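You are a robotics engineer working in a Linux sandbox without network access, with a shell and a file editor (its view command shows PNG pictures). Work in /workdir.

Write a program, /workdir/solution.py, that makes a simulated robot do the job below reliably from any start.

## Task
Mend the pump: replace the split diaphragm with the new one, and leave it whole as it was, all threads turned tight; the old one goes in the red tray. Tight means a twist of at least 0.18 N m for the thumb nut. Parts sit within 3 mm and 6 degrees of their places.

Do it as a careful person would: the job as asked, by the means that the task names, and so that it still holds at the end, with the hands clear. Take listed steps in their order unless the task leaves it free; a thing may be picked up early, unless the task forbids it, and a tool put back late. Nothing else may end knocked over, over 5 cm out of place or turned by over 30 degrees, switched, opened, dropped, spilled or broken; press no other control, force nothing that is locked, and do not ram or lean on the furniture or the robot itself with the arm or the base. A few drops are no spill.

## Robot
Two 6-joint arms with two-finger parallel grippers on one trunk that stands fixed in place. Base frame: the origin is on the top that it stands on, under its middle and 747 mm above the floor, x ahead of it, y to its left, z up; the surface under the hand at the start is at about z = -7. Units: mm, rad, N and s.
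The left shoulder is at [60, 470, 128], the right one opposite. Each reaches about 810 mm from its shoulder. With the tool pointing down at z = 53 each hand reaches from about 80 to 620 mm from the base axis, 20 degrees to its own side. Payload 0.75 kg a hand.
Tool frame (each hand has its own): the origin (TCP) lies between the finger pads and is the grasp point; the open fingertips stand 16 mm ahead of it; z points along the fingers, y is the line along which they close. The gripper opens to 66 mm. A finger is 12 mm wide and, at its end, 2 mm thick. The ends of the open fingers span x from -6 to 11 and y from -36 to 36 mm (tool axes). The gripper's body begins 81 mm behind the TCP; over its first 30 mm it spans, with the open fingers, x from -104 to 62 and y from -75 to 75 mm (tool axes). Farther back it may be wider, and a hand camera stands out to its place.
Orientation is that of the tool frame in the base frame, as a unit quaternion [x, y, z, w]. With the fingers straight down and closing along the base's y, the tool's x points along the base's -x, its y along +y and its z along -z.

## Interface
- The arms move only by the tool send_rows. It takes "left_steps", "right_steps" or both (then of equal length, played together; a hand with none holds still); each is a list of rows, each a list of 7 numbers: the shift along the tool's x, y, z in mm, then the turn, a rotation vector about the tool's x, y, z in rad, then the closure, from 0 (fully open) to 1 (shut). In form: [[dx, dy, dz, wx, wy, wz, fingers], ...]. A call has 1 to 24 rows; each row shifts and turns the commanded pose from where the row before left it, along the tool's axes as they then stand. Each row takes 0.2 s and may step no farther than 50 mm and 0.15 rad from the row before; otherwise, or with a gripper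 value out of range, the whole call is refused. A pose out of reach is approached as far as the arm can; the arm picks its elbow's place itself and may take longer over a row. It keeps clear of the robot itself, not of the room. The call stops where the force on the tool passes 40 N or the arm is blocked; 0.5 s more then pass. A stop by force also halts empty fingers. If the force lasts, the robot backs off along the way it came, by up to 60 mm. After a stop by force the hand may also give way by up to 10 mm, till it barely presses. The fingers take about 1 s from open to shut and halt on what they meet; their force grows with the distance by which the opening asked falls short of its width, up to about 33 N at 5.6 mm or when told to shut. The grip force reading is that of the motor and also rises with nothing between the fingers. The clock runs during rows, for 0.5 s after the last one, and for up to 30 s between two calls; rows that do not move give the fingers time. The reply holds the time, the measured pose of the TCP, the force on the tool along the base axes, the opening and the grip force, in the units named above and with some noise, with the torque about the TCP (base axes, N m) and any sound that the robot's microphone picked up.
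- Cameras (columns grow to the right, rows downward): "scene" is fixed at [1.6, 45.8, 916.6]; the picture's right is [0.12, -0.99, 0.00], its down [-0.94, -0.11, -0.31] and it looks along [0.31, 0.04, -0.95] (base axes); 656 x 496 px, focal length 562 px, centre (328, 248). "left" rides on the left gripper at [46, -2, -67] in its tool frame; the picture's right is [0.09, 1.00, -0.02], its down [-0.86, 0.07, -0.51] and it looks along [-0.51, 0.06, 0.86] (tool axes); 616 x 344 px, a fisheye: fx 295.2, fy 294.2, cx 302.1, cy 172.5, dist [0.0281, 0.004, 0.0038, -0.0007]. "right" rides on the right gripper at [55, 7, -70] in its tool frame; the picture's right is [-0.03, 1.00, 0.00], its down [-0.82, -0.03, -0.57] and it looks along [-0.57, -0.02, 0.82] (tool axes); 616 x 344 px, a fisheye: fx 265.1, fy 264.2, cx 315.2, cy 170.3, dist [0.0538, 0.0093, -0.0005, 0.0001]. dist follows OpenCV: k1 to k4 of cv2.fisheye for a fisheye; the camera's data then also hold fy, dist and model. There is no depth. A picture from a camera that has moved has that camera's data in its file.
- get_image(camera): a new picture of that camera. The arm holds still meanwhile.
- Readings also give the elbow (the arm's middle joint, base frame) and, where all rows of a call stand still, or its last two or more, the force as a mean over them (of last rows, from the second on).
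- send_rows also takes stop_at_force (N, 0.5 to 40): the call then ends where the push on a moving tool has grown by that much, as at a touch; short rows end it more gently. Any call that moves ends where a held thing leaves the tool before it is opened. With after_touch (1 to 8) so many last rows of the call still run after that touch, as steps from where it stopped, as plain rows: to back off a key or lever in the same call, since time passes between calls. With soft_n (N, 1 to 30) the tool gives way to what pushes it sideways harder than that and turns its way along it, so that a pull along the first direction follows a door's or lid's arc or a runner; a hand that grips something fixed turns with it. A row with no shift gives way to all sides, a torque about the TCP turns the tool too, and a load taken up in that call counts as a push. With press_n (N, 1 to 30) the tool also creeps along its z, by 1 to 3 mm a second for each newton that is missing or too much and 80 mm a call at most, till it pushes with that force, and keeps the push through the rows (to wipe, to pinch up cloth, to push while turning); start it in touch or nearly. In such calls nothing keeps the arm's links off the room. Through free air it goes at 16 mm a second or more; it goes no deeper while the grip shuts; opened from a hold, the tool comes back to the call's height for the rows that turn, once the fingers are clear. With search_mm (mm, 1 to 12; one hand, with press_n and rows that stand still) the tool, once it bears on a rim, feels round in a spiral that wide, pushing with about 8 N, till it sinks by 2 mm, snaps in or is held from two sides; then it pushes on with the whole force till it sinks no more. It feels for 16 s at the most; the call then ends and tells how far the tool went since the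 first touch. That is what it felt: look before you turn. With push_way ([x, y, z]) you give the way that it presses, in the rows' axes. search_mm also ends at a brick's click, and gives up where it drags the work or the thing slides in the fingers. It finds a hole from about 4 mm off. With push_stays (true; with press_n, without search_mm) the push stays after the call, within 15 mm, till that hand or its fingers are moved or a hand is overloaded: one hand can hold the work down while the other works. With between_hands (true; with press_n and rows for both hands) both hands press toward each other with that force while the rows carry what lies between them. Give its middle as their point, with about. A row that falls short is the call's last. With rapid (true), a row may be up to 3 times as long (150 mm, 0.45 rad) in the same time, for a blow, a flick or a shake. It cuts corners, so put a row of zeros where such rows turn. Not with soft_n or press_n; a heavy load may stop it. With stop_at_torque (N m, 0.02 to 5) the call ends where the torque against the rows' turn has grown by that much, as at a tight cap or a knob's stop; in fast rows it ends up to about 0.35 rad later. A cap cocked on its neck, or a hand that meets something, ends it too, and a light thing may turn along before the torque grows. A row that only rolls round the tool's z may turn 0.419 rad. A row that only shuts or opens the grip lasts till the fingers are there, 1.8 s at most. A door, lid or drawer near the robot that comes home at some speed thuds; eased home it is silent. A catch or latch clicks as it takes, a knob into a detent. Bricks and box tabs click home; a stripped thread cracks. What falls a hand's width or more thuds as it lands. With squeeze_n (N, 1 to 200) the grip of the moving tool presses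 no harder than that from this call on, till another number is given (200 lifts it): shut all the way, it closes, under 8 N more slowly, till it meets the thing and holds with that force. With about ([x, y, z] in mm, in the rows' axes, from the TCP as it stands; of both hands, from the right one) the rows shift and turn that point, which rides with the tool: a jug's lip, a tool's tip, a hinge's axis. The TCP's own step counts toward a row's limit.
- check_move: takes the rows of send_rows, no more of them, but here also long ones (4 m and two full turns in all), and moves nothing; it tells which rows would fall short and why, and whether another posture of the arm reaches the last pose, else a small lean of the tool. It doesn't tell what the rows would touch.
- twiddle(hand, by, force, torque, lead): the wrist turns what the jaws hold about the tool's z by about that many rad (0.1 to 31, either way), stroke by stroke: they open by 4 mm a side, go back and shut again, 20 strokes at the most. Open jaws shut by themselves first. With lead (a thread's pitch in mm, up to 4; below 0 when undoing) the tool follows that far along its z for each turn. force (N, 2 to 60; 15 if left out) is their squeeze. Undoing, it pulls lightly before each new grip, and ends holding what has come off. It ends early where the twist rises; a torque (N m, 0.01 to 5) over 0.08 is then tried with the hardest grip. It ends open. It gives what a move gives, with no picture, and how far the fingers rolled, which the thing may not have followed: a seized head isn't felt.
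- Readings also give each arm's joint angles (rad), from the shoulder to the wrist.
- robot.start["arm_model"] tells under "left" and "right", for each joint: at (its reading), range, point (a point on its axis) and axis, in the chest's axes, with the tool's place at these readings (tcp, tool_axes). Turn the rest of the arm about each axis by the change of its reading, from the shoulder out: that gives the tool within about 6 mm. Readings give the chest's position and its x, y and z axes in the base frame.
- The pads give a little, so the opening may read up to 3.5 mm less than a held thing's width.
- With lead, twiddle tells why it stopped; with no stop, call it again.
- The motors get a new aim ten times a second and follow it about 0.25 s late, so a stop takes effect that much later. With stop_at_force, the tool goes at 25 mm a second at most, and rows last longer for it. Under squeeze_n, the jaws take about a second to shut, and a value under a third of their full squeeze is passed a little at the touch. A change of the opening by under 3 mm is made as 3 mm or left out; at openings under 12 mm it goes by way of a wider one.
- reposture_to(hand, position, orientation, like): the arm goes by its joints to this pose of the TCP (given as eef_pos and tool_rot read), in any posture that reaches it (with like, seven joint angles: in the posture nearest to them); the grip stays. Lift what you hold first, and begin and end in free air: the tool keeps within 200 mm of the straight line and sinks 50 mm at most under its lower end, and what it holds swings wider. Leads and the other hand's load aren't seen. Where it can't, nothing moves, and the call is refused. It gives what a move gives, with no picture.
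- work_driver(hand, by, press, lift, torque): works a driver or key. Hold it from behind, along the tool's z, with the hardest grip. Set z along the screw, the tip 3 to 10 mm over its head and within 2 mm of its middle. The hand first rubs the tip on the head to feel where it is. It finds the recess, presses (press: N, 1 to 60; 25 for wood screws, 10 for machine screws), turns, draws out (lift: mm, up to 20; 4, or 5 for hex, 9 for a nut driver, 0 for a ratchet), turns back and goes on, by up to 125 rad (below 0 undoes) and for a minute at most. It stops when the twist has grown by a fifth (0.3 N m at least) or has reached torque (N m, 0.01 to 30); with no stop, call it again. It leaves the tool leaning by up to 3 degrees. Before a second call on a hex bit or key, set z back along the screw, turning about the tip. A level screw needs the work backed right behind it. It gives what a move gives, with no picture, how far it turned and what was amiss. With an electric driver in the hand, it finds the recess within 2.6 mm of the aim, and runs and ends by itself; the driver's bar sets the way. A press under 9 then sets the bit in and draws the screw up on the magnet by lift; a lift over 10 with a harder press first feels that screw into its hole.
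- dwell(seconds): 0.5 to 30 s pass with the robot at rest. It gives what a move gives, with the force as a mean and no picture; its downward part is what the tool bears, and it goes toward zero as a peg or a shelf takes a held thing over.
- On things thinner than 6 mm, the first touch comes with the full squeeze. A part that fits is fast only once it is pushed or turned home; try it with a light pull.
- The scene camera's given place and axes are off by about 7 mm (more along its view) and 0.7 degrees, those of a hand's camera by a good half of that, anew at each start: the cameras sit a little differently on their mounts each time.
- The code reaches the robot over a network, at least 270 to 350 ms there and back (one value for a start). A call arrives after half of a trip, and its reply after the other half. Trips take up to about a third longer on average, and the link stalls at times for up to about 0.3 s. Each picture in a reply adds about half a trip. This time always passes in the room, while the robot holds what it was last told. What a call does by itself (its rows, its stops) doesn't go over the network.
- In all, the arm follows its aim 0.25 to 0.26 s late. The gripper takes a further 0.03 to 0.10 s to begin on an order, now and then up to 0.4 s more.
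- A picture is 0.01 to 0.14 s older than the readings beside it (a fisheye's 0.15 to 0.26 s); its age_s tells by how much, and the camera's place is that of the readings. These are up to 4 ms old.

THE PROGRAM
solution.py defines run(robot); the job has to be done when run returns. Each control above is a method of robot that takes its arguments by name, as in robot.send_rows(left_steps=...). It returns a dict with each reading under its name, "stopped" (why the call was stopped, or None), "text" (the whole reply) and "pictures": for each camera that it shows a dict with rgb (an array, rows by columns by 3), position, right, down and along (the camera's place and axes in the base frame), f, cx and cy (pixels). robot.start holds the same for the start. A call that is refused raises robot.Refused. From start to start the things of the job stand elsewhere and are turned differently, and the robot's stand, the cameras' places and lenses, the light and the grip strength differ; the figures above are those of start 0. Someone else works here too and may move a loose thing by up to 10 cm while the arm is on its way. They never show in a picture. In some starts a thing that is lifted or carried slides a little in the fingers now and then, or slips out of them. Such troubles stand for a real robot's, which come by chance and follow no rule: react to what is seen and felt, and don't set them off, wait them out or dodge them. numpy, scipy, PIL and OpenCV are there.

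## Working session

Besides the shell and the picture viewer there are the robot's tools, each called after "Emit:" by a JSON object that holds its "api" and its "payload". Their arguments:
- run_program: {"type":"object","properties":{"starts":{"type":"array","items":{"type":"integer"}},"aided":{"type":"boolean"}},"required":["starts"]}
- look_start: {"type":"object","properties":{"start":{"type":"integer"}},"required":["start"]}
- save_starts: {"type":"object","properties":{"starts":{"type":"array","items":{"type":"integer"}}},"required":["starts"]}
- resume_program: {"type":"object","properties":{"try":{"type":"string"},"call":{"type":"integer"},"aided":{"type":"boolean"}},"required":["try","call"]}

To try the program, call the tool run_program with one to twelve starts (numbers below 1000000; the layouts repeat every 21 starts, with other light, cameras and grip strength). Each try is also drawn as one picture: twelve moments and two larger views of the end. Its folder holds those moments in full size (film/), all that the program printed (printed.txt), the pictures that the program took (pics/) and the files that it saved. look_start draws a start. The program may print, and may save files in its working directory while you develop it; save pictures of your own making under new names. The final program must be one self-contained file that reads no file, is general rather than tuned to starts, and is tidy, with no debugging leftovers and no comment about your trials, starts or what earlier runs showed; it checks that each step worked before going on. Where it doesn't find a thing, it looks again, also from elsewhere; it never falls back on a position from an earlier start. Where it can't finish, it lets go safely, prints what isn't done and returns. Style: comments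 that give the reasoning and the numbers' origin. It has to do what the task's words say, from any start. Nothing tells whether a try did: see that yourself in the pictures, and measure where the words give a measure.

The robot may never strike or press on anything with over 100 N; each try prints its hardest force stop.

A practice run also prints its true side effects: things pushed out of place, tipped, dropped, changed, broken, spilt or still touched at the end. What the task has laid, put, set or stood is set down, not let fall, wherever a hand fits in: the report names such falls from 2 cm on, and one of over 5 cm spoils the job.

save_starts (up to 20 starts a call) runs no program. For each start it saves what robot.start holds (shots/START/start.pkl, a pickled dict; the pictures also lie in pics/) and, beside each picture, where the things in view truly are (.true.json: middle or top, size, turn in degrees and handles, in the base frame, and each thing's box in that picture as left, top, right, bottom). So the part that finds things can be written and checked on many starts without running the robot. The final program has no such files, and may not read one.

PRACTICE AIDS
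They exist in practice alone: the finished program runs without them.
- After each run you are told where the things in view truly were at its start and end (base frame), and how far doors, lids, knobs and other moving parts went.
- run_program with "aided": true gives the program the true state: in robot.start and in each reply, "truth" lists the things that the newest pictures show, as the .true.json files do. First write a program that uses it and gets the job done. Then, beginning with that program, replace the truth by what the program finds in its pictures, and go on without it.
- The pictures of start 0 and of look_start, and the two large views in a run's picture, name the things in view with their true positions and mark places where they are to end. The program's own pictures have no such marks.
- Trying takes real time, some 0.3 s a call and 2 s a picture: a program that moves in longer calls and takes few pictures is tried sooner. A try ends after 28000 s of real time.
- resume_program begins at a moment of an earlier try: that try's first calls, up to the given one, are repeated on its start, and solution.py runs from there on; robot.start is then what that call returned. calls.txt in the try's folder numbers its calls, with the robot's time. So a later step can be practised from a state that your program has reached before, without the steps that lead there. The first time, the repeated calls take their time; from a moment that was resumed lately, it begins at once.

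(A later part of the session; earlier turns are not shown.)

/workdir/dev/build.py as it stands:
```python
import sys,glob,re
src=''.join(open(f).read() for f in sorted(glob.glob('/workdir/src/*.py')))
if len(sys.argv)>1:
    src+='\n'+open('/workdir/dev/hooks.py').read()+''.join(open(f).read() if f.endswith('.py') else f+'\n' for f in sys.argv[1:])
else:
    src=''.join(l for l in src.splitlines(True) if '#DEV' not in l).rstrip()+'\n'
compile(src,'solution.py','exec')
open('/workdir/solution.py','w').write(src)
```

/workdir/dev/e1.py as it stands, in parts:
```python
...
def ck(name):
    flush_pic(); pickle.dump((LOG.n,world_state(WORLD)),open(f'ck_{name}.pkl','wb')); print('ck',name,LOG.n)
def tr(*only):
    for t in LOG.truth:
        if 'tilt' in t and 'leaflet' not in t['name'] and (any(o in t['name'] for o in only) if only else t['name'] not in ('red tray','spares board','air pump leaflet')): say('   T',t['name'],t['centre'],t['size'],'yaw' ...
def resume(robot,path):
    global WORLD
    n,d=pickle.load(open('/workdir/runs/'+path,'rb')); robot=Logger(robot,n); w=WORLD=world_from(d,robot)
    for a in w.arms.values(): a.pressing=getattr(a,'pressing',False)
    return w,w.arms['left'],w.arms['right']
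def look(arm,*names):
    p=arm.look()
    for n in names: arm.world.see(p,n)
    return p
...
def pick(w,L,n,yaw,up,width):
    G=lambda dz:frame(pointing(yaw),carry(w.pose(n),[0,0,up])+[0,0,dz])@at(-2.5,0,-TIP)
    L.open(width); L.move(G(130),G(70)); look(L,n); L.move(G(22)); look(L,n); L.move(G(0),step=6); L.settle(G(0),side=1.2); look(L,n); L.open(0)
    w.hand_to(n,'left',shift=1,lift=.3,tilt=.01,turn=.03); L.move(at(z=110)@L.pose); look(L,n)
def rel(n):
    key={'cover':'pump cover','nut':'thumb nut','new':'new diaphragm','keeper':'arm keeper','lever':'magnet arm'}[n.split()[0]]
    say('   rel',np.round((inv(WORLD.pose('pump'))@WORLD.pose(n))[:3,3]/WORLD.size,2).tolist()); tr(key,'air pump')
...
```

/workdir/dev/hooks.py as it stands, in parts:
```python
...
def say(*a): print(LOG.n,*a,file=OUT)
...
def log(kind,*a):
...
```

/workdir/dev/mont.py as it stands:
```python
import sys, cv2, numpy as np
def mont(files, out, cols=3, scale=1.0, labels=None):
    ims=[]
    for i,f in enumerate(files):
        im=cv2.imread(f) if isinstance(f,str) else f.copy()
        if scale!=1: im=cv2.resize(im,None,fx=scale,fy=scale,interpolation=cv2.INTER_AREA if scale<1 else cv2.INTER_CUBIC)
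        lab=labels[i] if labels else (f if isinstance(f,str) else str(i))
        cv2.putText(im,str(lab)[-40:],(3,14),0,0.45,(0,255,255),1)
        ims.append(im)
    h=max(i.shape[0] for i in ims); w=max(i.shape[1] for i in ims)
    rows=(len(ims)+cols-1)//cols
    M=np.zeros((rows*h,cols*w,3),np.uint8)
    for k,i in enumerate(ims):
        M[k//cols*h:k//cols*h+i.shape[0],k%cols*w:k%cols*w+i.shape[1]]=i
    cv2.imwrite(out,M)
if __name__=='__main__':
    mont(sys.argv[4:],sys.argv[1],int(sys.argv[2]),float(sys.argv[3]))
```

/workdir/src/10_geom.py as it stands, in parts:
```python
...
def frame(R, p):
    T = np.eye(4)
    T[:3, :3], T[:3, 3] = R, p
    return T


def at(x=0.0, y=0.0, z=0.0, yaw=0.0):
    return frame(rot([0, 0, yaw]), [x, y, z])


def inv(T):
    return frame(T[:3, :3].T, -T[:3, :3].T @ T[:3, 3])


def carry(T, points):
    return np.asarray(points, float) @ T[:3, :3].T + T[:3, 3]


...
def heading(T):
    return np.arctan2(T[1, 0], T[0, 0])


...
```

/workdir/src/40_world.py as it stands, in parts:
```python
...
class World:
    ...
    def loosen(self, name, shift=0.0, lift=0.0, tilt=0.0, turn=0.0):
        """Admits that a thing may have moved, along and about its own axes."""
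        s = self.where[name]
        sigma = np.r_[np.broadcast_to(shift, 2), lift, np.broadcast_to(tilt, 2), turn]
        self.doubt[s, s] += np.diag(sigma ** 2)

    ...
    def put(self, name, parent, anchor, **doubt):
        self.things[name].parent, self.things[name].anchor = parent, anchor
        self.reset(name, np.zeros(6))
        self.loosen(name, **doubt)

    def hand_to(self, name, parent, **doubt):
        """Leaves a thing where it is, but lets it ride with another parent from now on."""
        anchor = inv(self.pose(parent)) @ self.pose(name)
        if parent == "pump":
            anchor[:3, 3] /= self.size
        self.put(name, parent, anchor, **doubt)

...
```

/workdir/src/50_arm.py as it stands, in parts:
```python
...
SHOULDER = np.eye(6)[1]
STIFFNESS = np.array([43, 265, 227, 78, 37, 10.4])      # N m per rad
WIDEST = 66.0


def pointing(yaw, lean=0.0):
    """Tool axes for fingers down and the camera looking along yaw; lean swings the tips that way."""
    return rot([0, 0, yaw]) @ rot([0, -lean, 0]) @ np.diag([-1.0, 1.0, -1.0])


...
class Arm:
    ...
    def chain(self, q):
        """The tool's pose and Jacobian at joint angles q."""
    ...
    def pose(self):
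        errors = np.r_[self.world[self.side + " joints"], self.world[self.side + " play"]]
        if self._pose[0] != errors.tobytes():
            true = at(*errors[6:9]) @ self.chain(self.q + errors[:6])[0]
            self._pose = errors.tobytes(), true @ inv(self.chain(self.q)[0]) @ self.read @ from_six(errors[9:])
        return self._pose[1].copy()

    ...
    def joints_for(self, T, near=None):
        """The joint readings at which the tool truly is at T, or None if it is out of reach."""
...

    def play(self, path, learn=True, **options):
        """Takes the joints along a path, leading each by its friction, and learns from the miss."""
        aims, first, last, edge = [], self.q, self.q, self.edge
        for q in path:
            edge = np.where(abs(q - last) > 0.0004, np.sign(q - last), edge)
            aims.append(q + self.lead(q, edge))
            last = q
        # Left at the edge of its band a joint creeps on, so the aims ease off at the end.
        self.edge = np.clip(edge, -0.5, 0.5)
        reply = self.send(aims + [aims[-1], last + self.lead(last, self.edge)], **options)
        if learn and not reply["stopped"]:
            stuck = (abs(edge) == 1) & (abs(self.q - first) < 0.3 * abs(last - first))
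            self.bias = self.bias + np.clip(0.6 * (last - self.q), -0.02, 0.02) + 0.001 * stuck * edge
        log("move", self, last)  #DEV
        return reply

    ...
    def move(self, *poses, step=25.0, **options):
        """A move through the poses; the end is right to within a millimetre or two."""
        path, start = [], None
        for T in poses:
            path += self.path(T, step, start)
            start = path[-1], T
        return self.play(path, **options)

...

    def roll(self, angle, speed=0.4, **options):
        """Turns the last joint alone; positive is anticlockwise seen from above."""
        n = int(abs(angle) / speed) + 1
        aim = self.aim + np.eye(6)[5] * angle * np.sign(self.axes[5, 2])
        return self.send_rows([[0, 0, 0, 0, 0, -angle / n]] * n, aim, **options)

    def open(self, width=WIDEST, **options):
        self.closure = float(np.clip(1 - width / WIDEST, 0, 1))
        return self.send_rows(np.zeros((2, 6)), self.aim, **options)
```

View /workdir/start0/pics/000_scene.png

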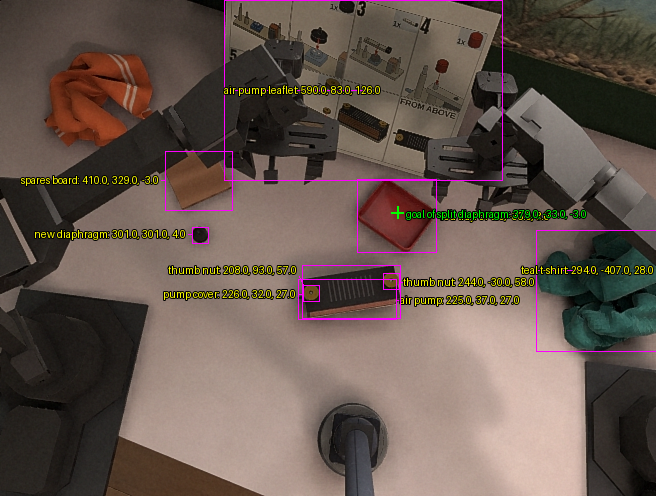

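```bash
cd /workdir && python3 dev/mont.py view/a.jpg 2 0.7 runs/024_start17/ov/0466.jpg runs/024_start17/ov/0517.jpg runs/024_start17/ov/0532.jpg runs/024_start17/ov/0539.jpg; tail -30 runs/024_start17/out.txt | cut -c1-220; tail -32 runs/016_start17/solution.py | cut -c1-260 | tail -14
```

```text
528    T air pump [215.0, 65.0, 35.0] [179.0, 60.0, 74.0] yaw -73.0 tilt 0 [-2.0, 72.0]
528    T new diaphragm [214.0, 68.0, 36.0] [30.0, 30.0, 23.0] yaw -152.0 tilt 2 [24.0, 49.0]
529 903.9s l send_rows {'left_steps': 5} [215.7  64.2  48.1] F [-1.1  1.7  8.4] M [-0.23, -0.14, 0.0] w 5.1 32.6  
530    see pump 0.61 |u| 1.1 at [216.9  59.1  -4.5] yaw -73.7 tilt 0.0 in table [216.9  59.1   0. ] s 1.041 | err [ 0.2  0.  -2.8] tilt 0 yaw -73.0
530    see new 0.67 |u| 0.3 at [214.1  68.2  18.5] yaw -51.1 tilt 0.2 in left [ 3.6  0.2 29.7] s 1.041 | err [ 0.1  0.2 -3.1] tilt 2 yaw -152.0
530    rel [-9.21, -0.14, 22.1]
530    T air pump [215.0, 65.0, 35.0] [179.0, 60.0, 74.0] yaw -73.0 tilt 0 [-2.0, 72.0]
530    T new diaphragm [214.0, 68.0, 33.0] [30.0, 30.0, 23.0] yaw -152.0 tilt 2 [21.0, 46.0]
531 906.3s l send_rows {'left_steps': 5} [215.8  64.1  47.2] F [ 2.7 -4.8 21.2] M [0.15, -0.14, 0.05] w 5.1 32.9  ['heard: snap']
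532    see pump 0.56 |u| 0.9 at [216.9  59.1  -4.5] yaw -73.7 tilt 0.0 in table [216.9  59.1   0. ] s 1.041 | err [ 0.2  0.1 -2.8] tilt 0 yaw -73.0
532    see new 0.59 |u| 0.5 at [214.1  68.1  17.6] yaw -51.2 tilt 0.2 in left [ 3.6  0.2 29.7] s 1.041 | err [ 0.1  0.1 -2.9] tilt 0 yaw -152.0
532    rel [-9.09, -0.2, 21.29]
532    T air pump [215.0, 65.0, 35.0] [179.0, 60.0, 74.0] yaw -73.0 tilt 0 [-2.0, 72.0]
532    T new diaphragm [214.0, 68.0, 32.0] [30.0, 30.0, 23.0] yaw -152.0 tilt 0 [21.0, 44.0]
533 908.8s l send_rows {'left_steps': 5} [215.7  64.   47.2] F [-1.6  5.9 -4.4] M [-0.29, -0.12, -0.01] w 5.1 32.5  
534 910.8s l send_rows {'left_steps': 5} [215.7  65.1  50.4] F [ 1.7 -5.1 -4.8] M [0.24, 0.18, 0.04] w 5.1 33.1  
534       miss [-0.2  1.1 -2.5] dq [-0.1  5.4  0.7 -1.1  2.2  3.5] lead [  0.8 -12.4   2.    1.9   0.4   2.9] bias [ 0.8 16.2  5.8  2.7 -0.8  3.1] [ 0.  -0.5 -0.5 -0.5  0.5  0.5]
535    see pump 0.36 |u| 0.6 at [216.9  59.1  -4.5] yaw -73.7 tilt 0.0 in table [216.9  59.1   0. ] s 1.041 | err [ 0.2 -0.9 -5.8] tilt 1 yaw -73.0
535    see new 0.74 |u| 0.6 at [214.4  69.1  21.1] yaw -50.9 tilt 0.4 in left [ 3.6  0.2 29.7] s 1.041 | err [ 0.4  0.  -3.5] tilt 1 yaw -152.0
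535    rel [-9.93, 0.38, 24.58]
535    T air pump [215.0, 66.0, 38.0] [179.0, 60.0, 74.0] yaw -73.0 tilt 1 [-1.0, 77.0]
535    T new diaphragm [214.0, 69.0, 36.0] [30.0, 30.0, 23.0] yaw -152.0 tilt 1 [24.0, 48.0]
536 913.0s l send_rows {'left_steps': 4} [215.5  62.9  48.8] F [ 1.3 -4.9  0.2] M [0.2, 0.1, 0.04] w 5.1 32.9  
536       miss [-0.4 -1.1  0.8] dq [ 0.7  0.2 -3.5  2.8  1.3  2.8] lead [ 0.1  6.9 12.8  1.2 -4.1 -1. ] bias [ 0.4 16.1  8.9  1.  -1.6  1.4] [ 0.   0.5  0.5  0.5 -0.5 -0.5]
537 915.1s l send_rows {'left_steps': 2} [215.2  63.5  48.6] F [-0.1 -1.2  0.5] M [0.19, 0.1, 0.01] w 23.8 0.0  
538 916.9s l send_rows {'left_steps': 5} [214.4  65.  120.4] F [-0.5  0.  -3.4] M [0.09, 0.11, 0.02] w 23.8 0.0  
538       miss [-0.7  1.5  1.8] dq [-0.2 -9.8  8.6  0.9 -3.1 -2.8] lead [ 0.6 -1.5 -3.3 -1.1  3.5  5.4] bias [ 0.5 22.   3.7  0.5  0.3  3.1] [ 0.  -0.5 -0.5 -0.5  0.5  0.5]
539    rel [-10.36, -0.76, 91.55]
539    T air pump [214.0, 65.0, 35.0] [179.0, 60.0, 74.0] yaw -73.0 tilt 0 [-2.0, 72.0]
539    T new diaphragm [213.0, 68.0, 32.0] [30.0, 30.0, 23.0] yaw -152.0 tilt 0 [21.0, 44.0]
    R.move(at(z=25)@R.pose@at(z=-30),at(40,-160,90)@R.pose); w.loosen('pump',shift=2,turn=.03); w.loosen('lever',shift=.5,lift=2,tilt=.1,turn=.02)
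    look(L,'pump','lever'); tr()
    L.move(at(z=50)@L.pose)
    put_down(w,L,'keeper',at(80,130,w.table,heading(w.pose('keeper'))-.7),34)
    yaw=heading(w.pose('pump')); mid=carry(w.pose('pump'),[-20,0,35])
    L.open()
    for dy,dist,lean,roll in ((1.5,130,.45,0),(-1.5,130,.45,0),(0,130,.0,0)):
        L.move(at(z=40)@view(L,mid,yaw+dy,dist,0,roll),view(L,mid,yaw+dy,dist,lean,roll)); look(L,'pump','lever'); L.move(at(z=50)@L.pose)
    L.open(34)
    n='lever'; G=lambda dz:frame(pointing(yaw),carry(w.pose(n),[0,0,1.5+dz]))@at(-2,0,-TIP)
    L.move(G(60)); look(L,'pump',n); L.move(G(18)); L.settle(G(18)); look(L,'pump',n); L.move(G(0),step=5); L.settle(G(0)); look(L,'pump',n); L.open(0); ck('lever')
    w.hand_to(n,'left',shift=1,lift=1,tilt=.03,turn=.03); look(L,n); tr()
    for dz in (3,6,10,16): L.move(G(dz),step=3); look(L,n); tr('magnet','air pump')
    ck('up')
```

View /workdir/view/a.jpg

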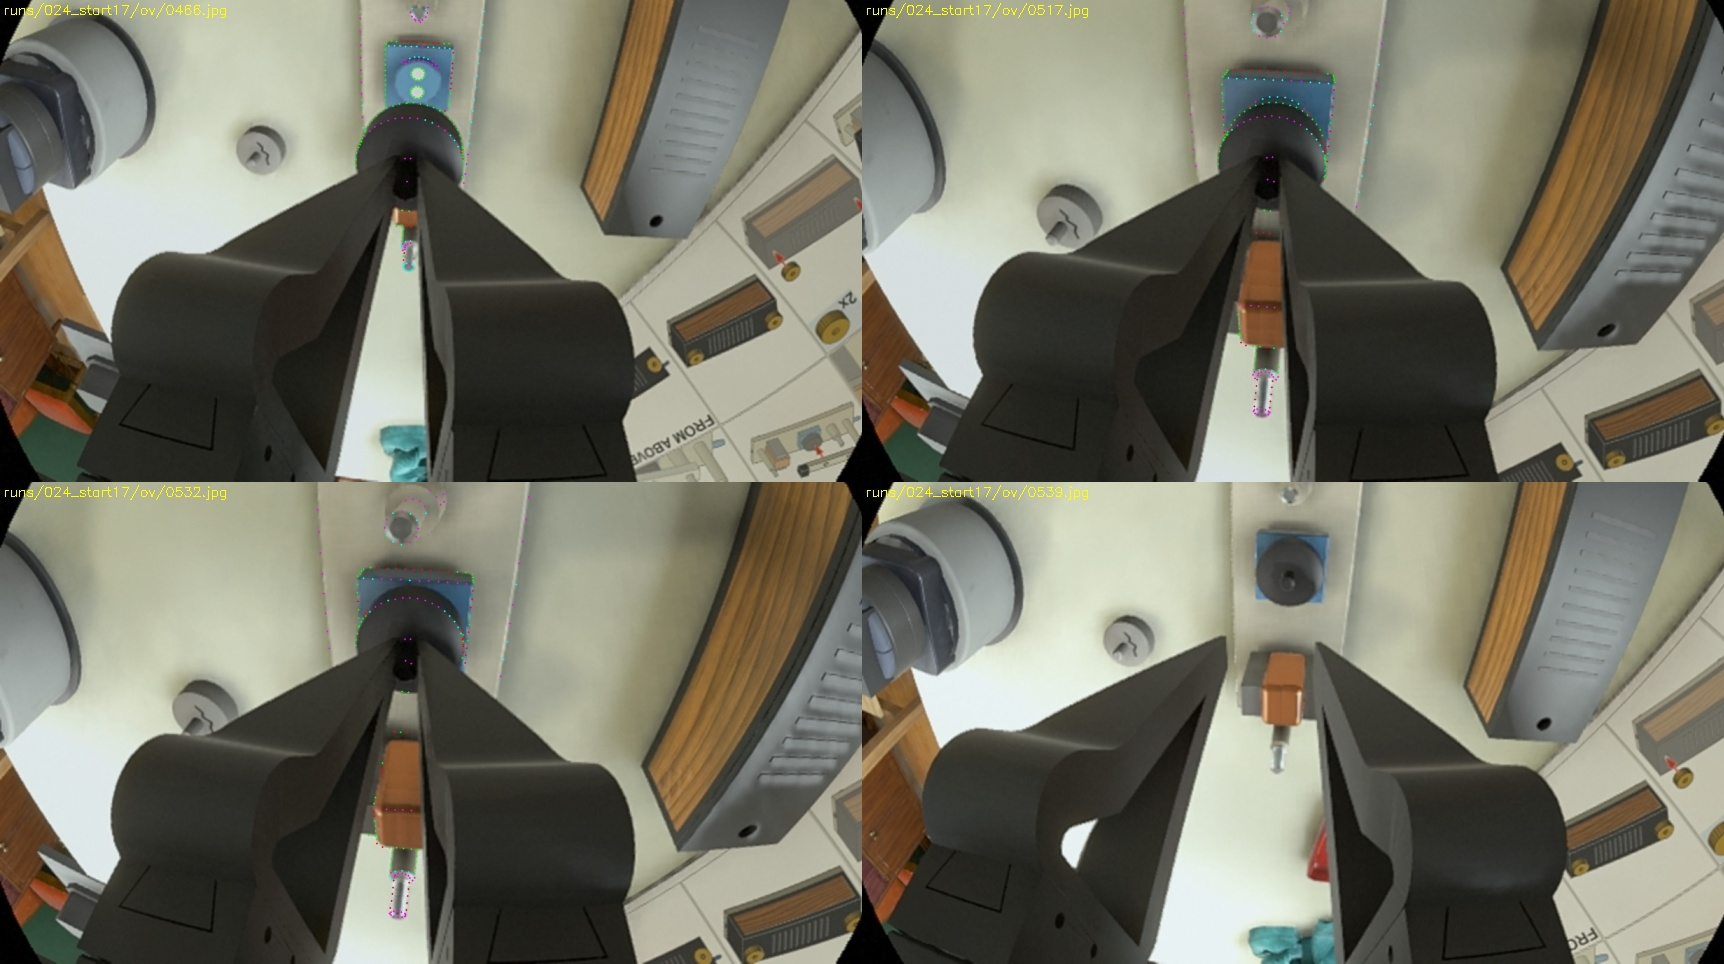

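```bash
cd /workdir && awk '$1>=469 && $1<=518' runs/024_start17/out.txt | grep -E 'miss|gap' | cut -c1-200 | head -70
```

```text
469       miss [ 0.7 -1.2  1. ] dq [ 2.2  2.1 -7.1 -6.7  4.3  7. ] lead [-1.4 12.  14.4  2.7 -1.   1.2] bias [ 0.7 22.   8.1 -1.2  2.7  5.2] [-0.5  0.5  0.5  0.5 -0.5 -0.5]
470 # gap [-0.9  1.  -1.3]
471       miss [ 0.8 -0.7  1.1] dq [-0.2 -0.6 -3.  -2.3  0.6  2.7] lead [-0.3 13.4 14.6  2.3  0.1  1.2] bias [ 0.9 22.3  9.9  1.1  2.3  3.6] [-0.5  0.5  0.5  0.5 -0.5 -0.5]
471 # gap [-0.9  0.8 -0.3]
472       miss [-0.7 -0.3 -0.5] dq [ 0.7  0.1  1.7  2.4 -3.1 -1. ] lead [-1.1 13.1 11.7 -0.1  7.4  3.3] bias [ 0.5 22.3  8.9 -0.3  4.2  4.2] [-0.5  0.5  0.5  0.5  0.5 -0.5]
472 # gap [0.8 0.4 0.2]
473       miss [-0.5 -0.2 -0. ] dq [-0.8 -0.   0.   4.7  0.  -0. ] lead [-0.  13.1 12.3 -6.3  6.2  2.9] bias [ 0.9 22.3  8.9 -4.1  4.2  4.2] [-0.5  0.5  0.5 -0.5  0.5 -0.5]
473 # gap [0.6 0.3 0.2]
474       miss [0.6 0.9 0.1] dq [-0.3 -0.2  0.1 -4.   3.1  0. ] lead [-0.1 13.3 12.3 -1.4  3.   2.9] bias [ 1.1 22.4  8.8 -1.7  2.3  4.2] [-0.5  0.5  0.5 -0.5  0.5 -0.5]
474 # gap [-0.7 -1.   0.1]
475       miss [-0.4  0.7 -0.1] dq [ 0.2 -0.   0.3  0.4  3.4 -4. ] lead [-0.4 13.3 12.  -0.8 -3.1  6.9] bias [ 1.  22.4  8.6 -1.9 -0.7  6.6] [-0.5  0.5  0.5  0.5 -0.5 -0.5]
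475 # gap [ 0.4 -0.7  0.2]
476       miss [ 0.5 -1.  -0.2] dq [-0.1  0.7 -0.5 -0.1 -5.1 -0. ] lead [-0.2 12.6 12.6 -0.6  2.4  5.3] bias [ 1.  22.   8.9 -1.9  2.4  6.6] [-0.5  0.5  0.5  0.5 -0.5 -0.5]
476 # gap [-0.4  1.2  0.4]
477       miss [ 0.3 -0.8 -0. ] dq [-0.  -0.1  0.2 -0.  -4.5  0. ] lead [-0.2 13.  12.1 -0.6  8.8  5.3] bias [ 1.  22.1  8.7 -1.9  6.   6.6] [-0.5  0.5  0.5  0.5  0.5 -0.5]
477 # gap [-0.3  0.9  0.4]
478       miss [-0.8  1.6  0.1] dq [ 0.4 -0.1  0.1  0.2  9.  -0. ] lead [-0.6 13.1 12.2 -0.8 -1.   5.3] bias [ 0.8 22.2  8.7 -2.   0.6  6.6] [-0.5  0.5  0.5  0.5  0.5 -0.5]
480       miss [0.  0.1 2.6] dq [ 0.1 -2.7 -5.1 -0.2  9.8 -1. ] lead [ -0.5  15.7  17.3  -0.6 -11.2   8.8] bias [ 0.8 22.2  8.7 -2.   0.6  6.6] [-0.5  0.5  0.5  0.5 -0.5  0.5]
482       miss [ 0.3  1.1 -0.3] dq [ 0.7 -0.1  1.4 -5.2  2.7  5.5] lead [-1.2 13.1  3.8  4.5 -0.1 -0.2] bias [ 0.4 22.3  7.8  1.2 -1.   3.3] [-0.5  0.5 -0.5  0.5  0.5 -0.5]
483 # gap [-0.6 -1.4  0.2]
484       miss [ 0.7 -1.3 -0. ] dq [-0.8  0.3 -0.5  0.8 -6.5 -1. ] lead [-0.1 12.8  4.8  1.6  3.5  3. ] bias [ 0.8 22.1  8.1  0.7  2.9  3.9] [-0.5  0.5 -0.5  0.5 -0.5 -0.5]
484 # gap [-0.7  1.5  0.4]
485       miss [-0.5  0.9  0.2] dq [ 0.2 -0.7  0.6  0.1  4.5  0. ] lead [-0.7 13.6  4.   1.8  0.4  2.6] bias [ 0.7 22.5  7.7  0.6  0.2  3.9] [-0.5  0.5 -0.5  0.5  0.5 -0.5]
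485 # gap [ 0.5 -1.1  0.2]
486       miss [-0.4  1.   0. ] dq [0.  0.  0.  0.  5.2 0. ] lead [-0.6 13.3  4.2  1.9 -7.   2.6] bias [ 0.7 22.5  7.7  0.6 -3.9  3.9] [-0.5  0.5 -0.5  0.5 -0.5 -0.5]
486 # gap [ 0.5 -1.1  0.2]
487       miss [ 0.6 -0.8 -0.1] dq [-0.6  0.4 -0.5 -0.2 -4.3 -0. ] lead [ 0.  12.9  4.7  2.1 -1.5  2.6] bias [ 1.  22.2  8.   0.8 -1.3  3.9] [-0.5  0.5 -0.5  0.5 -0.5 -0.5]
487 # gap [-0.6  1.   0.3]
488       miss [ 0.2 -0.8 -0. ] dq [ 0.8 -0.1  0.3 -1.7 -4.6 -0. ] lead [-1.  13.2  4.3  3.7  5.3  2.6] bias [ 0.6 22.3  7.9  1.8  2.5  3.9] [-0.5  0.5 -0.5  0.5  0.5 -0.5]
488 # gap [-0.5  0.8  0.3]
489       miss [ 0.3 -0.8 -0. ] dq [ 0.   0.   0.   0.  -4.3  0. ] lead [-0.7 13.2  4.4  3.   8.8  2.6] bias [ 0.6 22.3  7.9  1.8  6.   3.9] [-0.5  0.5 -0.5  0.5  0.5 -0.5]
489 # gap [-0.5  0.8  0.3]
490       miss [-0.2  1.  -0.1] dq [-0.3  0.3  0.1 -0.1  4.7  0. ] lead [-0.4 12.9  4.2  3.1  3.3  2.6] bias [ 0.7 22.2  7.8  1.8  3.2  3.9] [-0.5  0.5 -0.5  0.5  0.5 -0.5]
490 # gap [ 0.1 -1.2  0.4]
491       miss [-0.4  1.1  0. ] dq [ 0. -0.  0.  0.  6.  0.] lead [-0.6 13.   4.2  3.1 -4.8  2.6] bias [ 0.7 22.2  7.8  1.8 -1.4  3.9] [-0.5  0.5 -0.5  0.5 -0.5 -0.5]
493       miss [-0.4 -1.1  2.1] dq [ 0.5 -4.3 -0.9  3.  -1.6  0.5] lead [-1.1 17.4 12.1  0.1 -1.8  2.1] bias [ 0.7 22.2  7.8  1.8 -1.4  3.9] [-0.5  0.5  0.5  0.5 -0.5 -0.5]
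495       miss [-0.3  1.1 -1.8] dq [ 0.3  0.3  6.1 -1.2 -4.5 -0.8] lead [-0.9 12.7 -1.8  1.8  5.1  5.9] bias [ 0.5 22.   4.1  2.5  1.3  5.3] [-0.5  0.5 -0.5 -0.5  0.5  0.5]
496 # gap [ 0.3 -1.1  1.6]
497       miss [-0.3  0.9 -0.7] dq [-0.  -0.1  2.8 -0.   0.  -0. ] lead [-0.7 12.9 -2.2  1.3  3.2  6.6] bias [ 0.5 22.1  2.4  2.5  1.3  5.3] [-0.5  0.5 -0.5 -0.5  0.5  0.5]
497 # gap [ 0.2 -0.9  0.6]
498       miss [ 0.2 -0.7 -0.5] dq [-0.7  1.3 -0.5  1.7 -3.1  2. ] lead [-0.1 -6.8 -0.5 -0.4  2.4  4.6] bias [ 0.9 20.3  2.8  1.5  3.1  4.1] [-0.5 -0.5 -0.5 -0.5 -0.5  0.5]
498 # gap [-0.3  0.7  0.4]
499       miss [ 0.4 -0.6  0.2] dq [ 0.4 -0.3 -0.2 -1.9 -3.2  2. ] lead [-0.7 -6.9 -0.6  2.1  8.3  3.4] bias [ 0.7 20.5  2.8  2.6  6.   2.9] [-0.5 -0.5 -0.5 -0.5  0.5  0.5]
499 # gap [-0.5  0.7  0.3]
500       miss [-0.4  0.7  0.4] dq [ 0.3 -0.4 -0.5  0.1  5.2 -0. ] lead [-0.8 -6.6 -0.1  1.2  2.8  4.2] bias [ 0.5 20.7  3.2  2.5  2.9  2.9] [-0.5 -0.5 -0.5 -0.5  0.5  0.5]
500 # gap [ 0.3 -1.  -0.1]
501       miss [0.2 0.4 0. ] dq [ 0.1 -0.1  0.1 -2.   1.5  0. ] lead [-0.8 -6.7 -0.4  3.3 -0.6  4.2] bias [ 0.5 20.8  3.1  3.7  2.   2.9] [-0.5 -0.5 -0.5 -0.5 -0.5  0.5]
501 # gap [-0.3 -0.5 -0.1]
502       miss [-0.3 -0.4 -0.2] dq [-0.7  1.1 -1.1  3.7  0.1  0. ] lead [-0.1 -7.8  0.7  1.3 -0.1  4.2] bias [ 0.9 20.1  3.8  1.5  1.9  2.9] [-0.5 -0.5 -0.5  0.5 -0.5  0.5]
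502 # gap [0.4 0.1 0. ]
504       miss [ 0.3 -1.4  2.2] dq [ 0.3 -2.5 -4.4  0.8  1.   0.1] lead [-0.6 13.5 11.6  2.  -1.1  1.6] bias [ 0.9 20.1  3.8  1.5  1.9  2.9] [-0.5  0.5  0.5  0.5 -0.5 -0.5]
506       miss [ 0.5 -0.   1.6] dq [-0.7 -2.9 -1.3 -0.9  2.  -1.7] lead [ 2.9 -4.6  1.5  1.2  1.9  5.8] bias [ 1.3 21.8  4.5  2.   0.7  3.9] [ 0.5 -0.5 -0.5 -0.5  0.5  0.5]
507 # gap [-0.7  0.1 -1.7]
508       miss [-0.8 -0.2  0.7] dq [ 0.8 -0.3 -2.1  2.5  4.1 -0. ] lead [ 1.8 12.9  3.1  0.8 -1.4  5.2] bias [ 0.8 22.   5.8  0.6 -1.8  3.9] [ 0.5  0.5 -0.5  0.5  0.5  0.5]
508 # gap [ 1.1  0.1 -0.6]
509       miss [ 1.1 -0.4  1.2] dq [-0.2 -1.5 -2.1 -4.2 -0.   2. ] lead [ 2.3 14.3  4.3  3.5  0.2  3.2] bias [ 1.  23.9  7.   3.1 -1.8  2.7] [ 0.5  0.5 -0.5 -0.5  0.5  0.5]
509 # gap [-1.   0.1 -1.2]
510       miss [-0.5 -0.1 -0.3] dq [-0.   0.6  0.1  2.7 -0.  -0. ] lead [ 2.2 14.1  3.4  1.6  0.3  4. ] bias [ 1.  23.5  6.9  1.4 -1.8  2.7] [ 0.5  0.5 -0.5  0.5  0.5  0.5]
510 # gap [0.4 0.3 0.3]
511       miss [-0.5 -0.1  0.1] dq [ 0.1  0.1 -0.6  2.5  1.5 -0. ] lead [ 2.1 14.2  4.  -2.3 -1.3  4. ] bias [ 0.9 23.4  7.3 -1.1 -2.7  2.7] [ 0.5  0.5 -0.5 -0.5  0.5  0.5]
511 # gap [0.6 0.1 0.2]
512       miss [ 0.8 -0.1  0.2] dq [ 0.8 -1.2  1.3 -5.9 -3.4  0. ] lead [ 1.4 15.5  2.5  3.6  2.8  4. ] bias [ 0.4 24.2  6.5  2.5 -0.6  2.7] [ 0.5  0.5 -0.5 -0.5  0.5  0.5]
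512 # gap [-1.  0.  0.]
513       miss [-0.5  0.2 -0.1] dq [ 0.6  1.  -1.3  0.9  3.5 -0. ] lead [ 1.1 13.9  4.3  2.8 -2.2  4. ] bias [ 0.1 23.6  7.3  1.9 -2.7  2.7] [ 0.5  0.5 -0.5  0.5  0.5  0.5]
513 # gap [0.4 0.1 0.1]
514       miss [-0.4 -0.  -0. ] dq [-0.1 -0.1  0.2  2.1  0.2 -2. ] lead [ 1.4 14.5  3.6 -1.4 -0.9  6. ] bias [ 0.1 23.6  7.1 -0.3 -2.8  3.9] [ 0.5  0.5 -0.5 -0.5  0.5  0.5]
514 # gap [0.4 0.  0.1]
516       miss [ 0.2 -1.5  2.3] dq [ 2.  -2.7 -4.3 -2.8  1.   0.4] lead [-3.2 17.2 14.9  3.7 -5.8  2.3] bias [ 0.1 23.6  7.1 -0.3 -2.8  3.9] [-0.5  0.5  0.5  0.5 -0.5 -0.5]
518       miss [ 0.5 -0.2 -1. ] dq [-0.7  0.7  2.4 -0.7 -6.  -1.1] lead [-0.5 -4.6  8.2  1.6  5.1  3.8] bias [ 0.5 23.2  5.7  0.1  0.7  4.6] [-0.5 -0.5  0.5  0.5  0.5 -0.5]
```

```bash
cd /workdir && python3 - <<'E'
s=open('src/50_arm.py').read()
s=s.replace('''    def roll(self, angle''','''    def home_in(self, goal, point, side=0.35, tries=6):
        """Brings the joints to goal more finely than nudges can. A joint at rest breaks loose with a
        jump worth 2 mm, so all take the same run-up from above, until its end has been learnt."""
        T, J = self.chain(goal)
        J = J[:3] + np.cross(J[3:].T, T[:3, :3] @ point).T
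        away = RUN_UP.copy()
        away[3:5] = np.linalg.solve(J[:2, 3:5], -J[:2] @ away)
        for _ in range(tries):
            self.play([goal + part * away for part in (0.5, 1, 1, 0.65, 0.3, 0)], learn=0.85)
            miss = J @ (self.q - goal)
            log("gap", -miss)  #DEV
            if np.hypot(*miss[:2]) < side and abs(miss[2]) < 1.2:
                break

    def roll(self, angle''')
s=s.replace('''WIDEST = 66.0
''','''RUN_UP = np.array([-0.012, -0.02, -0.025, 0, 0, -0.025])   # each about twice that joint's jump
WIDEST = 66.0
''')
s=s.replace('def play(self, path, learn=True,','def play(self, path, learn=0.6,').replace('np.clip(0.6 * (last','np.clip(learn * (last')
open('src/50_arm.py','w').write(s)
E
cat >> dev/e1.py <<'E'
def probe(w,L,n,seat,entry,off,point=(0,0,0),others=('pump',),yaw=None,hover=2.5,depth=4):
    s=w.size
    if yaw is None: yaw=heading(w.pose(n))-heading(w.pose('pump'))
    grip=lambda:inv(L.pose)@w.pose(n)
    G=lambda dz:w.pose('pump')@at(*(np.array(seat)*s+[*off,dz]),yaw)@inv(grip())
    for k in range(2):
        q=L.joints_for(G(entry*s)); down=SHOULDER/-L.chain(q)[1][2,1]
        L.home_in(q-hover*down,carry(grip(),point),tries=(2,5)[k]); look(L,n,*others); rel(n)
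    say('PROBE',off,np.degrees(heading(w.pose(n))-heading(w.pose('pump'))))
    z=lambda:(inv(w.pose('pump'))@w.pose(n))[2,3]-s*(seat[2]+entry)
    L.play([L.q+t*(z()+depth)*down for t in (.3,.6,1)],learn=0); rel(n)
    w.loosen(n,shift=(.3,.05),lift=.3,tilt=(.005,.05)); w.loosen('pump',shift=.4,turn=.003); look(L,*others,n); rel(n); say('SUNK',z())
    return z(),G
E
cat > dev/e2.py <<'E'
def run(robot):
    w,L,R=resume(robot,'024_start17/ck_done.pkl'); s=w.size
    w.put('new','pump',at(-9,0,22),lift=.5); w.loosen('pump',shift=1.5,turn=.02); look(L,'pump','new')
    L.move(at(z=40)@L.pose)
    pick(w,L,'lever',heading(w.pose('lever')),2.5,34); ck('lever'); tr('magnet')
    yaw=heading(w.pose('pump'))
    L.move(frame(pointing(yaw),carry(w.pose('pump'),[-9,0,130]))); look(L,'lever','pump')
    L.move(frame(pointing(yaw),carry(w.pose('pump'),[-9,0,95]))); look(L,'lever','pump'); ck('over')
    for off in ((0,2.5),(0,1.5),(0,0)):
        d,G=probe(w,L,'lever',(-9,0,34),18.4,off,(-36*s,0,0),('pump','new'),0)
    ck('in')
    for dz in (6,0):
        L.move(G(dz),step=3,learn=0); w.loosen('lever',shift=(.3,.05),lift=.3,tilt=(.005,.05)); w.loosen('pump',shift=1,turn=.01); look(L,'pump','lever'); rel('lever')
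    ck('down'); L.open(34); w.hand_to('lever','pump',shift=1,lift=1,tilt=.03,turn=.02); L.move(at(z=70)@L.pose); look(L,'pump','lever'); rel('lever'); ck('done')
E
python3 dev/build.py dev/e1.py dev/e2.py
```

```text
(no output)
```

Emit:
{"api": "resume_program", "payload": {"try": "024_start17", "call": 539, "aided": true}}

```text
start 17: the program ran to its end; ended at 1006 s after 53 calls; force stops 0; side effects: none; picture: runs/025_start17/film.png
truly, at the start (base frame, mm): air pump middle [215.0, 65.0, 35.0], turned -72.0 degrees; pump cover middle [217.0, 59.0, 36.0], turned -72.0 degrees; new diaphragm middle [313.0, 370.0, 9.0], turned -102.0 degrees; thumb nut middle [195.0, 127.0, 68.0], turned -72.0 degrees; thumb nut middle [239.0, -8.0, 69.0], turned -131.0 degrees; scrap top [356.0, -136.0, 1.0], turned -80.0 degrees; red tray middle [356.0, -136.0, 8.0], turned -80.0 degrees; spares board middle [251.0, 265.0, 2.0], turned -19.0 degrees; air pump leaflet middle [548.0, 44.0, 130.0], turned -96.0 degrees; teal t-shirt middle [432.0, -432.0, 33.0], its own corners (two of the hem, then the upper outer ends) [[459.0, -491.0, -1.0], [410.0, -443.0, -1.0], [439.0, -326.0, -1.0], [470.0, -407.0, -1.0]], the middle of its top edge [453.0, -416.0, 74.0], 17% lying open
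truly, at the end (base frame, mm): air pump middle [214.0, 66.0, 35.0], turned -73.0 degrees; magnet arm middle [213.0, 70.0, 40.0], turned -73.0 degrees; pump cover middle [344.0, 120.0, 23.0], turned -73.0 degrees; new diaphragm middle [213.0, 69.0, 32.0], turned -152.0 degrees; arm keeper middle [80.0, 130.0, 5.0], turned -112.0 degrees; thumb nut middle [130.0, 199.0, 4.0], turned -178.0 degrees; thumb nut middle [130.0, 259.0, 4.0], turned -66.0 degrees; split diaphragm middle [135.0, -10.0, 9.0], turned -74.0 degrees; scrap top [356.0, -136.0, 1.0], turned -80.0 degrees; spares board middle [251.0, 265.0, 2.0], turned -19.0 degrees; teal t-shirt middle [432.0, -432.0, 33.0], its own corners (two of the hem, then the upper outer ends) [[459.0, -491.0, -1.0], [410.0, -443.0, -1.0], [439.0, -326.0, -1.0], [470.0, -407.0, -1.0]], the middle of its top edge [453.0, -416.0, 74.0], 17% lying open; red tray middle [356.0, -136.0, 8.0], turned -80.0 degrees; air pump leaflet middle [548.0, 44.0, 130.0], turned -96.0 degrees
ck lever 551
ck over 555
ck in 585
ck down 589
ck done 592
```

```bash
cd /workdir && awk '$1>=551' runs/025_start17/out.txt | grep -E 'miss|rel |PROBE|SUNK|T magnet|heard|see lever' | sed -E 's/lead.*//; s/\[[0-9.]+, [0-9.]+, [0-9.]+\] yaw/yaw/' | cut -c1-170; python3 dev/mont.py view/a.jpg 2 0.7 runs/025_start17/ov/0555.jpg runs/025_start17/ov/0585.jpg runs/025_start17/ov/0589.jpg runs/025_start17/ov/0592.jpg
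```

```text
551    see lever 0.73 |u| 0.6 at [229.4 174.6 102.9] yaw -0.0 tilt 0.4 in left [ 2.6 -0.  18.8] s 1.041 | err [ 1.1 -0.4 -1.9] tilt 0 yaw 0.0
551    T magnet arm [227.0, 175.0, 112.0] yaw 0.0 tilt 0 [105.0, 120.0]
552       miss [ 0.1  1.2 -0.1] dq [ 1.1  0.5 -0.3 -5.1  5.8  5.6] 
553    see lever 0.87 |u| 1.0 at [213.2  71.  106.4] yaw -73.6 tilt 0.5 in left [ 2.5  0.  18.8] s 1.041 | err [ 0.8 -0.7 -2.5] tilt 0 yaw -73.0
554       miss [ 0.9 -1.7  1. ] dq [-0.3  0.8 -4.8 -0.7 -2.5  1.3] 
555    see lever 0.85 |u| 0.5 at [213.4  68.4  72.9] yaw -73.7 tilt 0.4 in left [ 2.5  0.1 18.8] s 1.041 | err [-0.  -0.3 -2. ] tilt 1 yaw -73.0
556       miss [ 0.5  0.1 -0.3] dq [-0.5 -0.1  1.2 -1.5 -2.4 -4.5] 
557       miss [ 0.  -0.1 -0.1] dq [ 0.9 -0.1  0.6 -1.8 -1.4 -1.5] 
558    see lever 0.72 |u| 0.4 at [216.   67.8  52.7] yaw -73.9 tilt 0.3 in left [ 2.5  0.1 18.8] s 1.041 | err [ 0.6 -0.8 -2.2] tilt 1 yaw -74.0
558    rel [-8.68, 2.22, 55.04]
558    T magnet arm [215.0, 70.0, 62.0] yaw -74.0 tilt 1 [55.0, 70.0]
559       miss [-0.5  1.1  0.9] dq [ 2.1 -3.3  2.1 -4.5  3.6  3.5] 
560       miss [ 0.2  0.9 -0.3] dq [-3.  -0.3  1.6  4.4  1.2 -2.5] 
561       miss [ 0.2 -1.3 -0.4] dq [-0.3  1.3 -0.7  2.3 -5.8  3.5] 
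562       miss [0.4 0.7 0.3] dq [-0.2  0.5 -1.8 -2.6  5.3 -2.5] 
563       miss [-1.2 -0.3 -0.5] dq [ 4.7  1.   0.3 -4.2  0.1  3.5] 
564    see lever 0.70 |u| 0.3 at [215.2  67.8  52.3] yaw -73.9 tilt 0.4 in left [ 2.5  0.1 18.9] s 1.041 | err [ 0.7 -0.9 -2.6] tilt 0 yaw -74.0
564    rel [-8.8, 1.54, 54.67]
564    T magnet arm [214.0, 70.0, 62.0] yaw -74.0 tilt 0 [54.0, 70.0]
564 PROBE (0, 2.5) -0.21687609686397094
565       miss [-0.3 -1.1  1.5] dq [ 0.7 -3.  -1.   1.9 -2.2  1. ] 
565    rel [-8.68, 0.64, 49.7]
565    T magnet arm [213.0, 70.0, 57.0] yaw -74.0 tilt 0 [50.0, 64.0]
566    see lever 0.84 |u| 0.2 at [214.1  67.7  47.3] yaw -73.8 tilt 0.4 in left [ 2.5  0.1 18.9] s 1.041 | err [ 0.7 -1.  -2.5] tilt 0 yaw -74.0
566    rel [-9.04, 0.59, 49.82]
566    T magnet arm [213.0, 70.0, 57.0] yaw -74.0 tilt 0 [50.0, 65.0]
566 SUNK -2.6787372967617387
567       miss [ 0.1 -0.3  0.4] dq [ 0.8 -1.4  0.8 -1.7 -2.6  2.7] 
568       miss [ 0.7 -0.3  0.3] dq [-2.   0.4 -1.6  1.8 -0.3 -2.3] 
569    see lever 0.81 |u| 0.2 at [215.9  67.2  52.8] yaw -73.6 tilt 0.4 in left [ 2.5  0.1 18.9] s 1.041 | err [ 0.5 -0.4 -3.1] tilt 0 yaw -73.0
569    rel [-7.57, 2.15, 55.32]
569    T magnet arm [215.0, 69.0, 63.0] yaw -73.0 tilt 0 [55.0, 70.0]
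570       miss [-0.6  0.2 -0. ] dq [ 0.8 -1.   1.7  0.7 -0.5  2.6] 
571       miss [ 0.1  0.1 -0. ] dq [ 0.7 -0.2  0.5 -2.3 -0.5  2.6] 
572    see lever 0.80 |u| 0.4 at [215.   67.9  52.6] yaw -73.5 tilt 0.3 in left [ 2.5  0.1 18.9] s 1.041 | err [ 0.6 -0.8 -2.3] tilt 0 yaw -73.0
572    rel [-8.31, 1.6, 55.09]
572    T magnet arm [214.0, 70.0, 62.0] yaw -73.0 tilt 0 [55.0, 70.0]
572 PROBE (0, 1.5) 0.03428225198894404
573       miss [-0.9 -0.8  1.8] dq [ 2.4 -4.1 -0.2  0.2 -0.4  4. ] 
573    rel [-9.12, 0.56, 49.95]
573    T magnet arm [213.0, 70.0, 57.0] yaw -73.0 tilt 1 [50.0, 65.0]
574    see lever 0.92 |u| 0.2 at [213.9  68.6  47.7] yaw -73.6 tilt 0.7 in left [ 2.5  0.1 18.9] s 1.041 | err [ 0.5 -1.1 -2.2] tilt 1 yaw -73.0
574    rel [-9.18, 0.66, 50.16]
574    T magnet arm [213.0, 71.0, 57.0] yaw -73.0 tilt 1 [49.0, 65.0]
574 SUNK -2.33129386562306
575       miss [-1.4 -0.6 -0.1] dq [ 2.3  0.2 -0.1  2.6 -0.4 -0.3] 
576       miss [ 0.3 -0.   0.2] dq [ 0.3  1.1 -2.5 -2.4  2.9 -0.3] 
577    see lever 0.70 |u| 0.3 at [213.9  67.7  52.8] yaw -73.7 tilt 0.3 in left [ 2.5  0.1 18.9] s 1.041 | err [ 0.4 -1.  -3.1] tilt 0 yaw -73.0
577    rel [-8.09, 0.49, 55.13]
577    T magnet arm [213.0, 70.0, 63.0] yaw -73.0 tilt 0 [55.0, 70.0]
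578       miss [ 0.3 -0.5  0.6] dq [-2.3 -1.6  0.1  4.6 -2.7 -3.5] 
579       miss [0.4 0.3 0.4] dq [-1.2 -1.5  0.8  0.1 -0.  -2.5] 
580       miss [-1.   1.5 -0.5] dq [ 1.  -3.1  6.6 -0.3 -0.8 -0.5] 
581       miss [-0.3 -1.2 -0.6] dq [ 1.6  3.7 -3.7 -0.  -0.2  4.5] 
582       miss [ 0.2 -0.2  0.7] dq [ 0.7 -0.2 -2.2 -2.4  2.4  3.5] 
583    see lever 0.75 |u| 0.2 at [213.4  67.8  53.2] yaw -73.4 tilt 0.4 in left [ 2.5  0.1 19. ] s 1.041 | err [-0.1 -0.8 -2.7] tilt 0 yaw -73.0
583    rel [-8.28, 0.21, 55.65]
583    T magnet arm [213.0, 70.0, 63.0] yaw -73.0 tilt 0 [55.0, 71.0]
583 PROBE (0, 0) 0.045125287300199386
584       miss [-0.2  0.3 -0.6] dq [0.2 0.9 0.8 0.1 0.5 0. ] 
584    rel [-9.96, 0.01, 47.77]
584    T magnet arm [212.0, 71.0, 55.0] yaw -73.0 tilt 1 [47.0, 63.0]
585    see lever 0.81 |u| 0.1 at [213.1  69.3  45.2] yaw -73.4 tilt 0.8 in left [ 2.5  0.1 18.9] s 1.041 | err [ 0.7 -0.5 -2.7] tilt 1 yaw -73.0
585    rel [-9.63, 0.15, 47.77]
585    T magnet arm [212.0, 71.0, 55.0] yaw -73.0 tilt 1 [47.0, 63.0]
585 SUNK -4.815459641061359
586       miss [-0.2 -0.2 -0.6] dq [-0.2  3.7 -3.8  2.2  4.4 -0.3] 
587    see lever 0.82 |u| 0.7 at [212.8  68.8  36.5] yaw -73.4 tilt 0.4 in left [ 2.6  0.1 18.7] s 1.041 | err [ 0.5  0.1 -2.3] tilt 0 yaw -73.0
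587    rel [-9.15, -0.24, 39.46]
587    T magnet arm [212.0, 70.0, 46.0] yaw -73.0 tilt 0 [39.0, 54.0]
588       miss [ 0.5 -0.1 -0.3] dq [-0.5  1.5 -1.3 -1.2  0.1 -0.1] 
589    see lever 0.74 |u| 0.5 at [213.8  69.   30.9] yaw -73.3 tilt 0.3 in left [ 2.8  0.1 18.6] s 1.041 | err [ 0.4  0.2 -2. ] tilt 0 yaw -73.0
589    rel [-8.95, 0.59, 34.01]
589    T magnet arm [213.0, 70.0, 40.0] yaw -73.0 tilt 0 [33.0, 48.0]
591       miss [-0.2  1.4 -1.7] dq [ 0.4  1.1  4.3 -2.2  0.8  2.4] 
592    see lever 0.88 |u| 0.3 at [213.7  68.6  30.5] yaw -73.4 tilt 0.5 in pump [-9.   0.6 35.1] s 1.041 | err [ 0.3 -0.1 -2.3] tilt 0 yaw -73.0
592    rel [-8.66, 0.57, 33.71]
592    T magnet arm [213.0, 70.0, 40.0] yaw -73.0 tilt 0 [33.0, 48.0]
```

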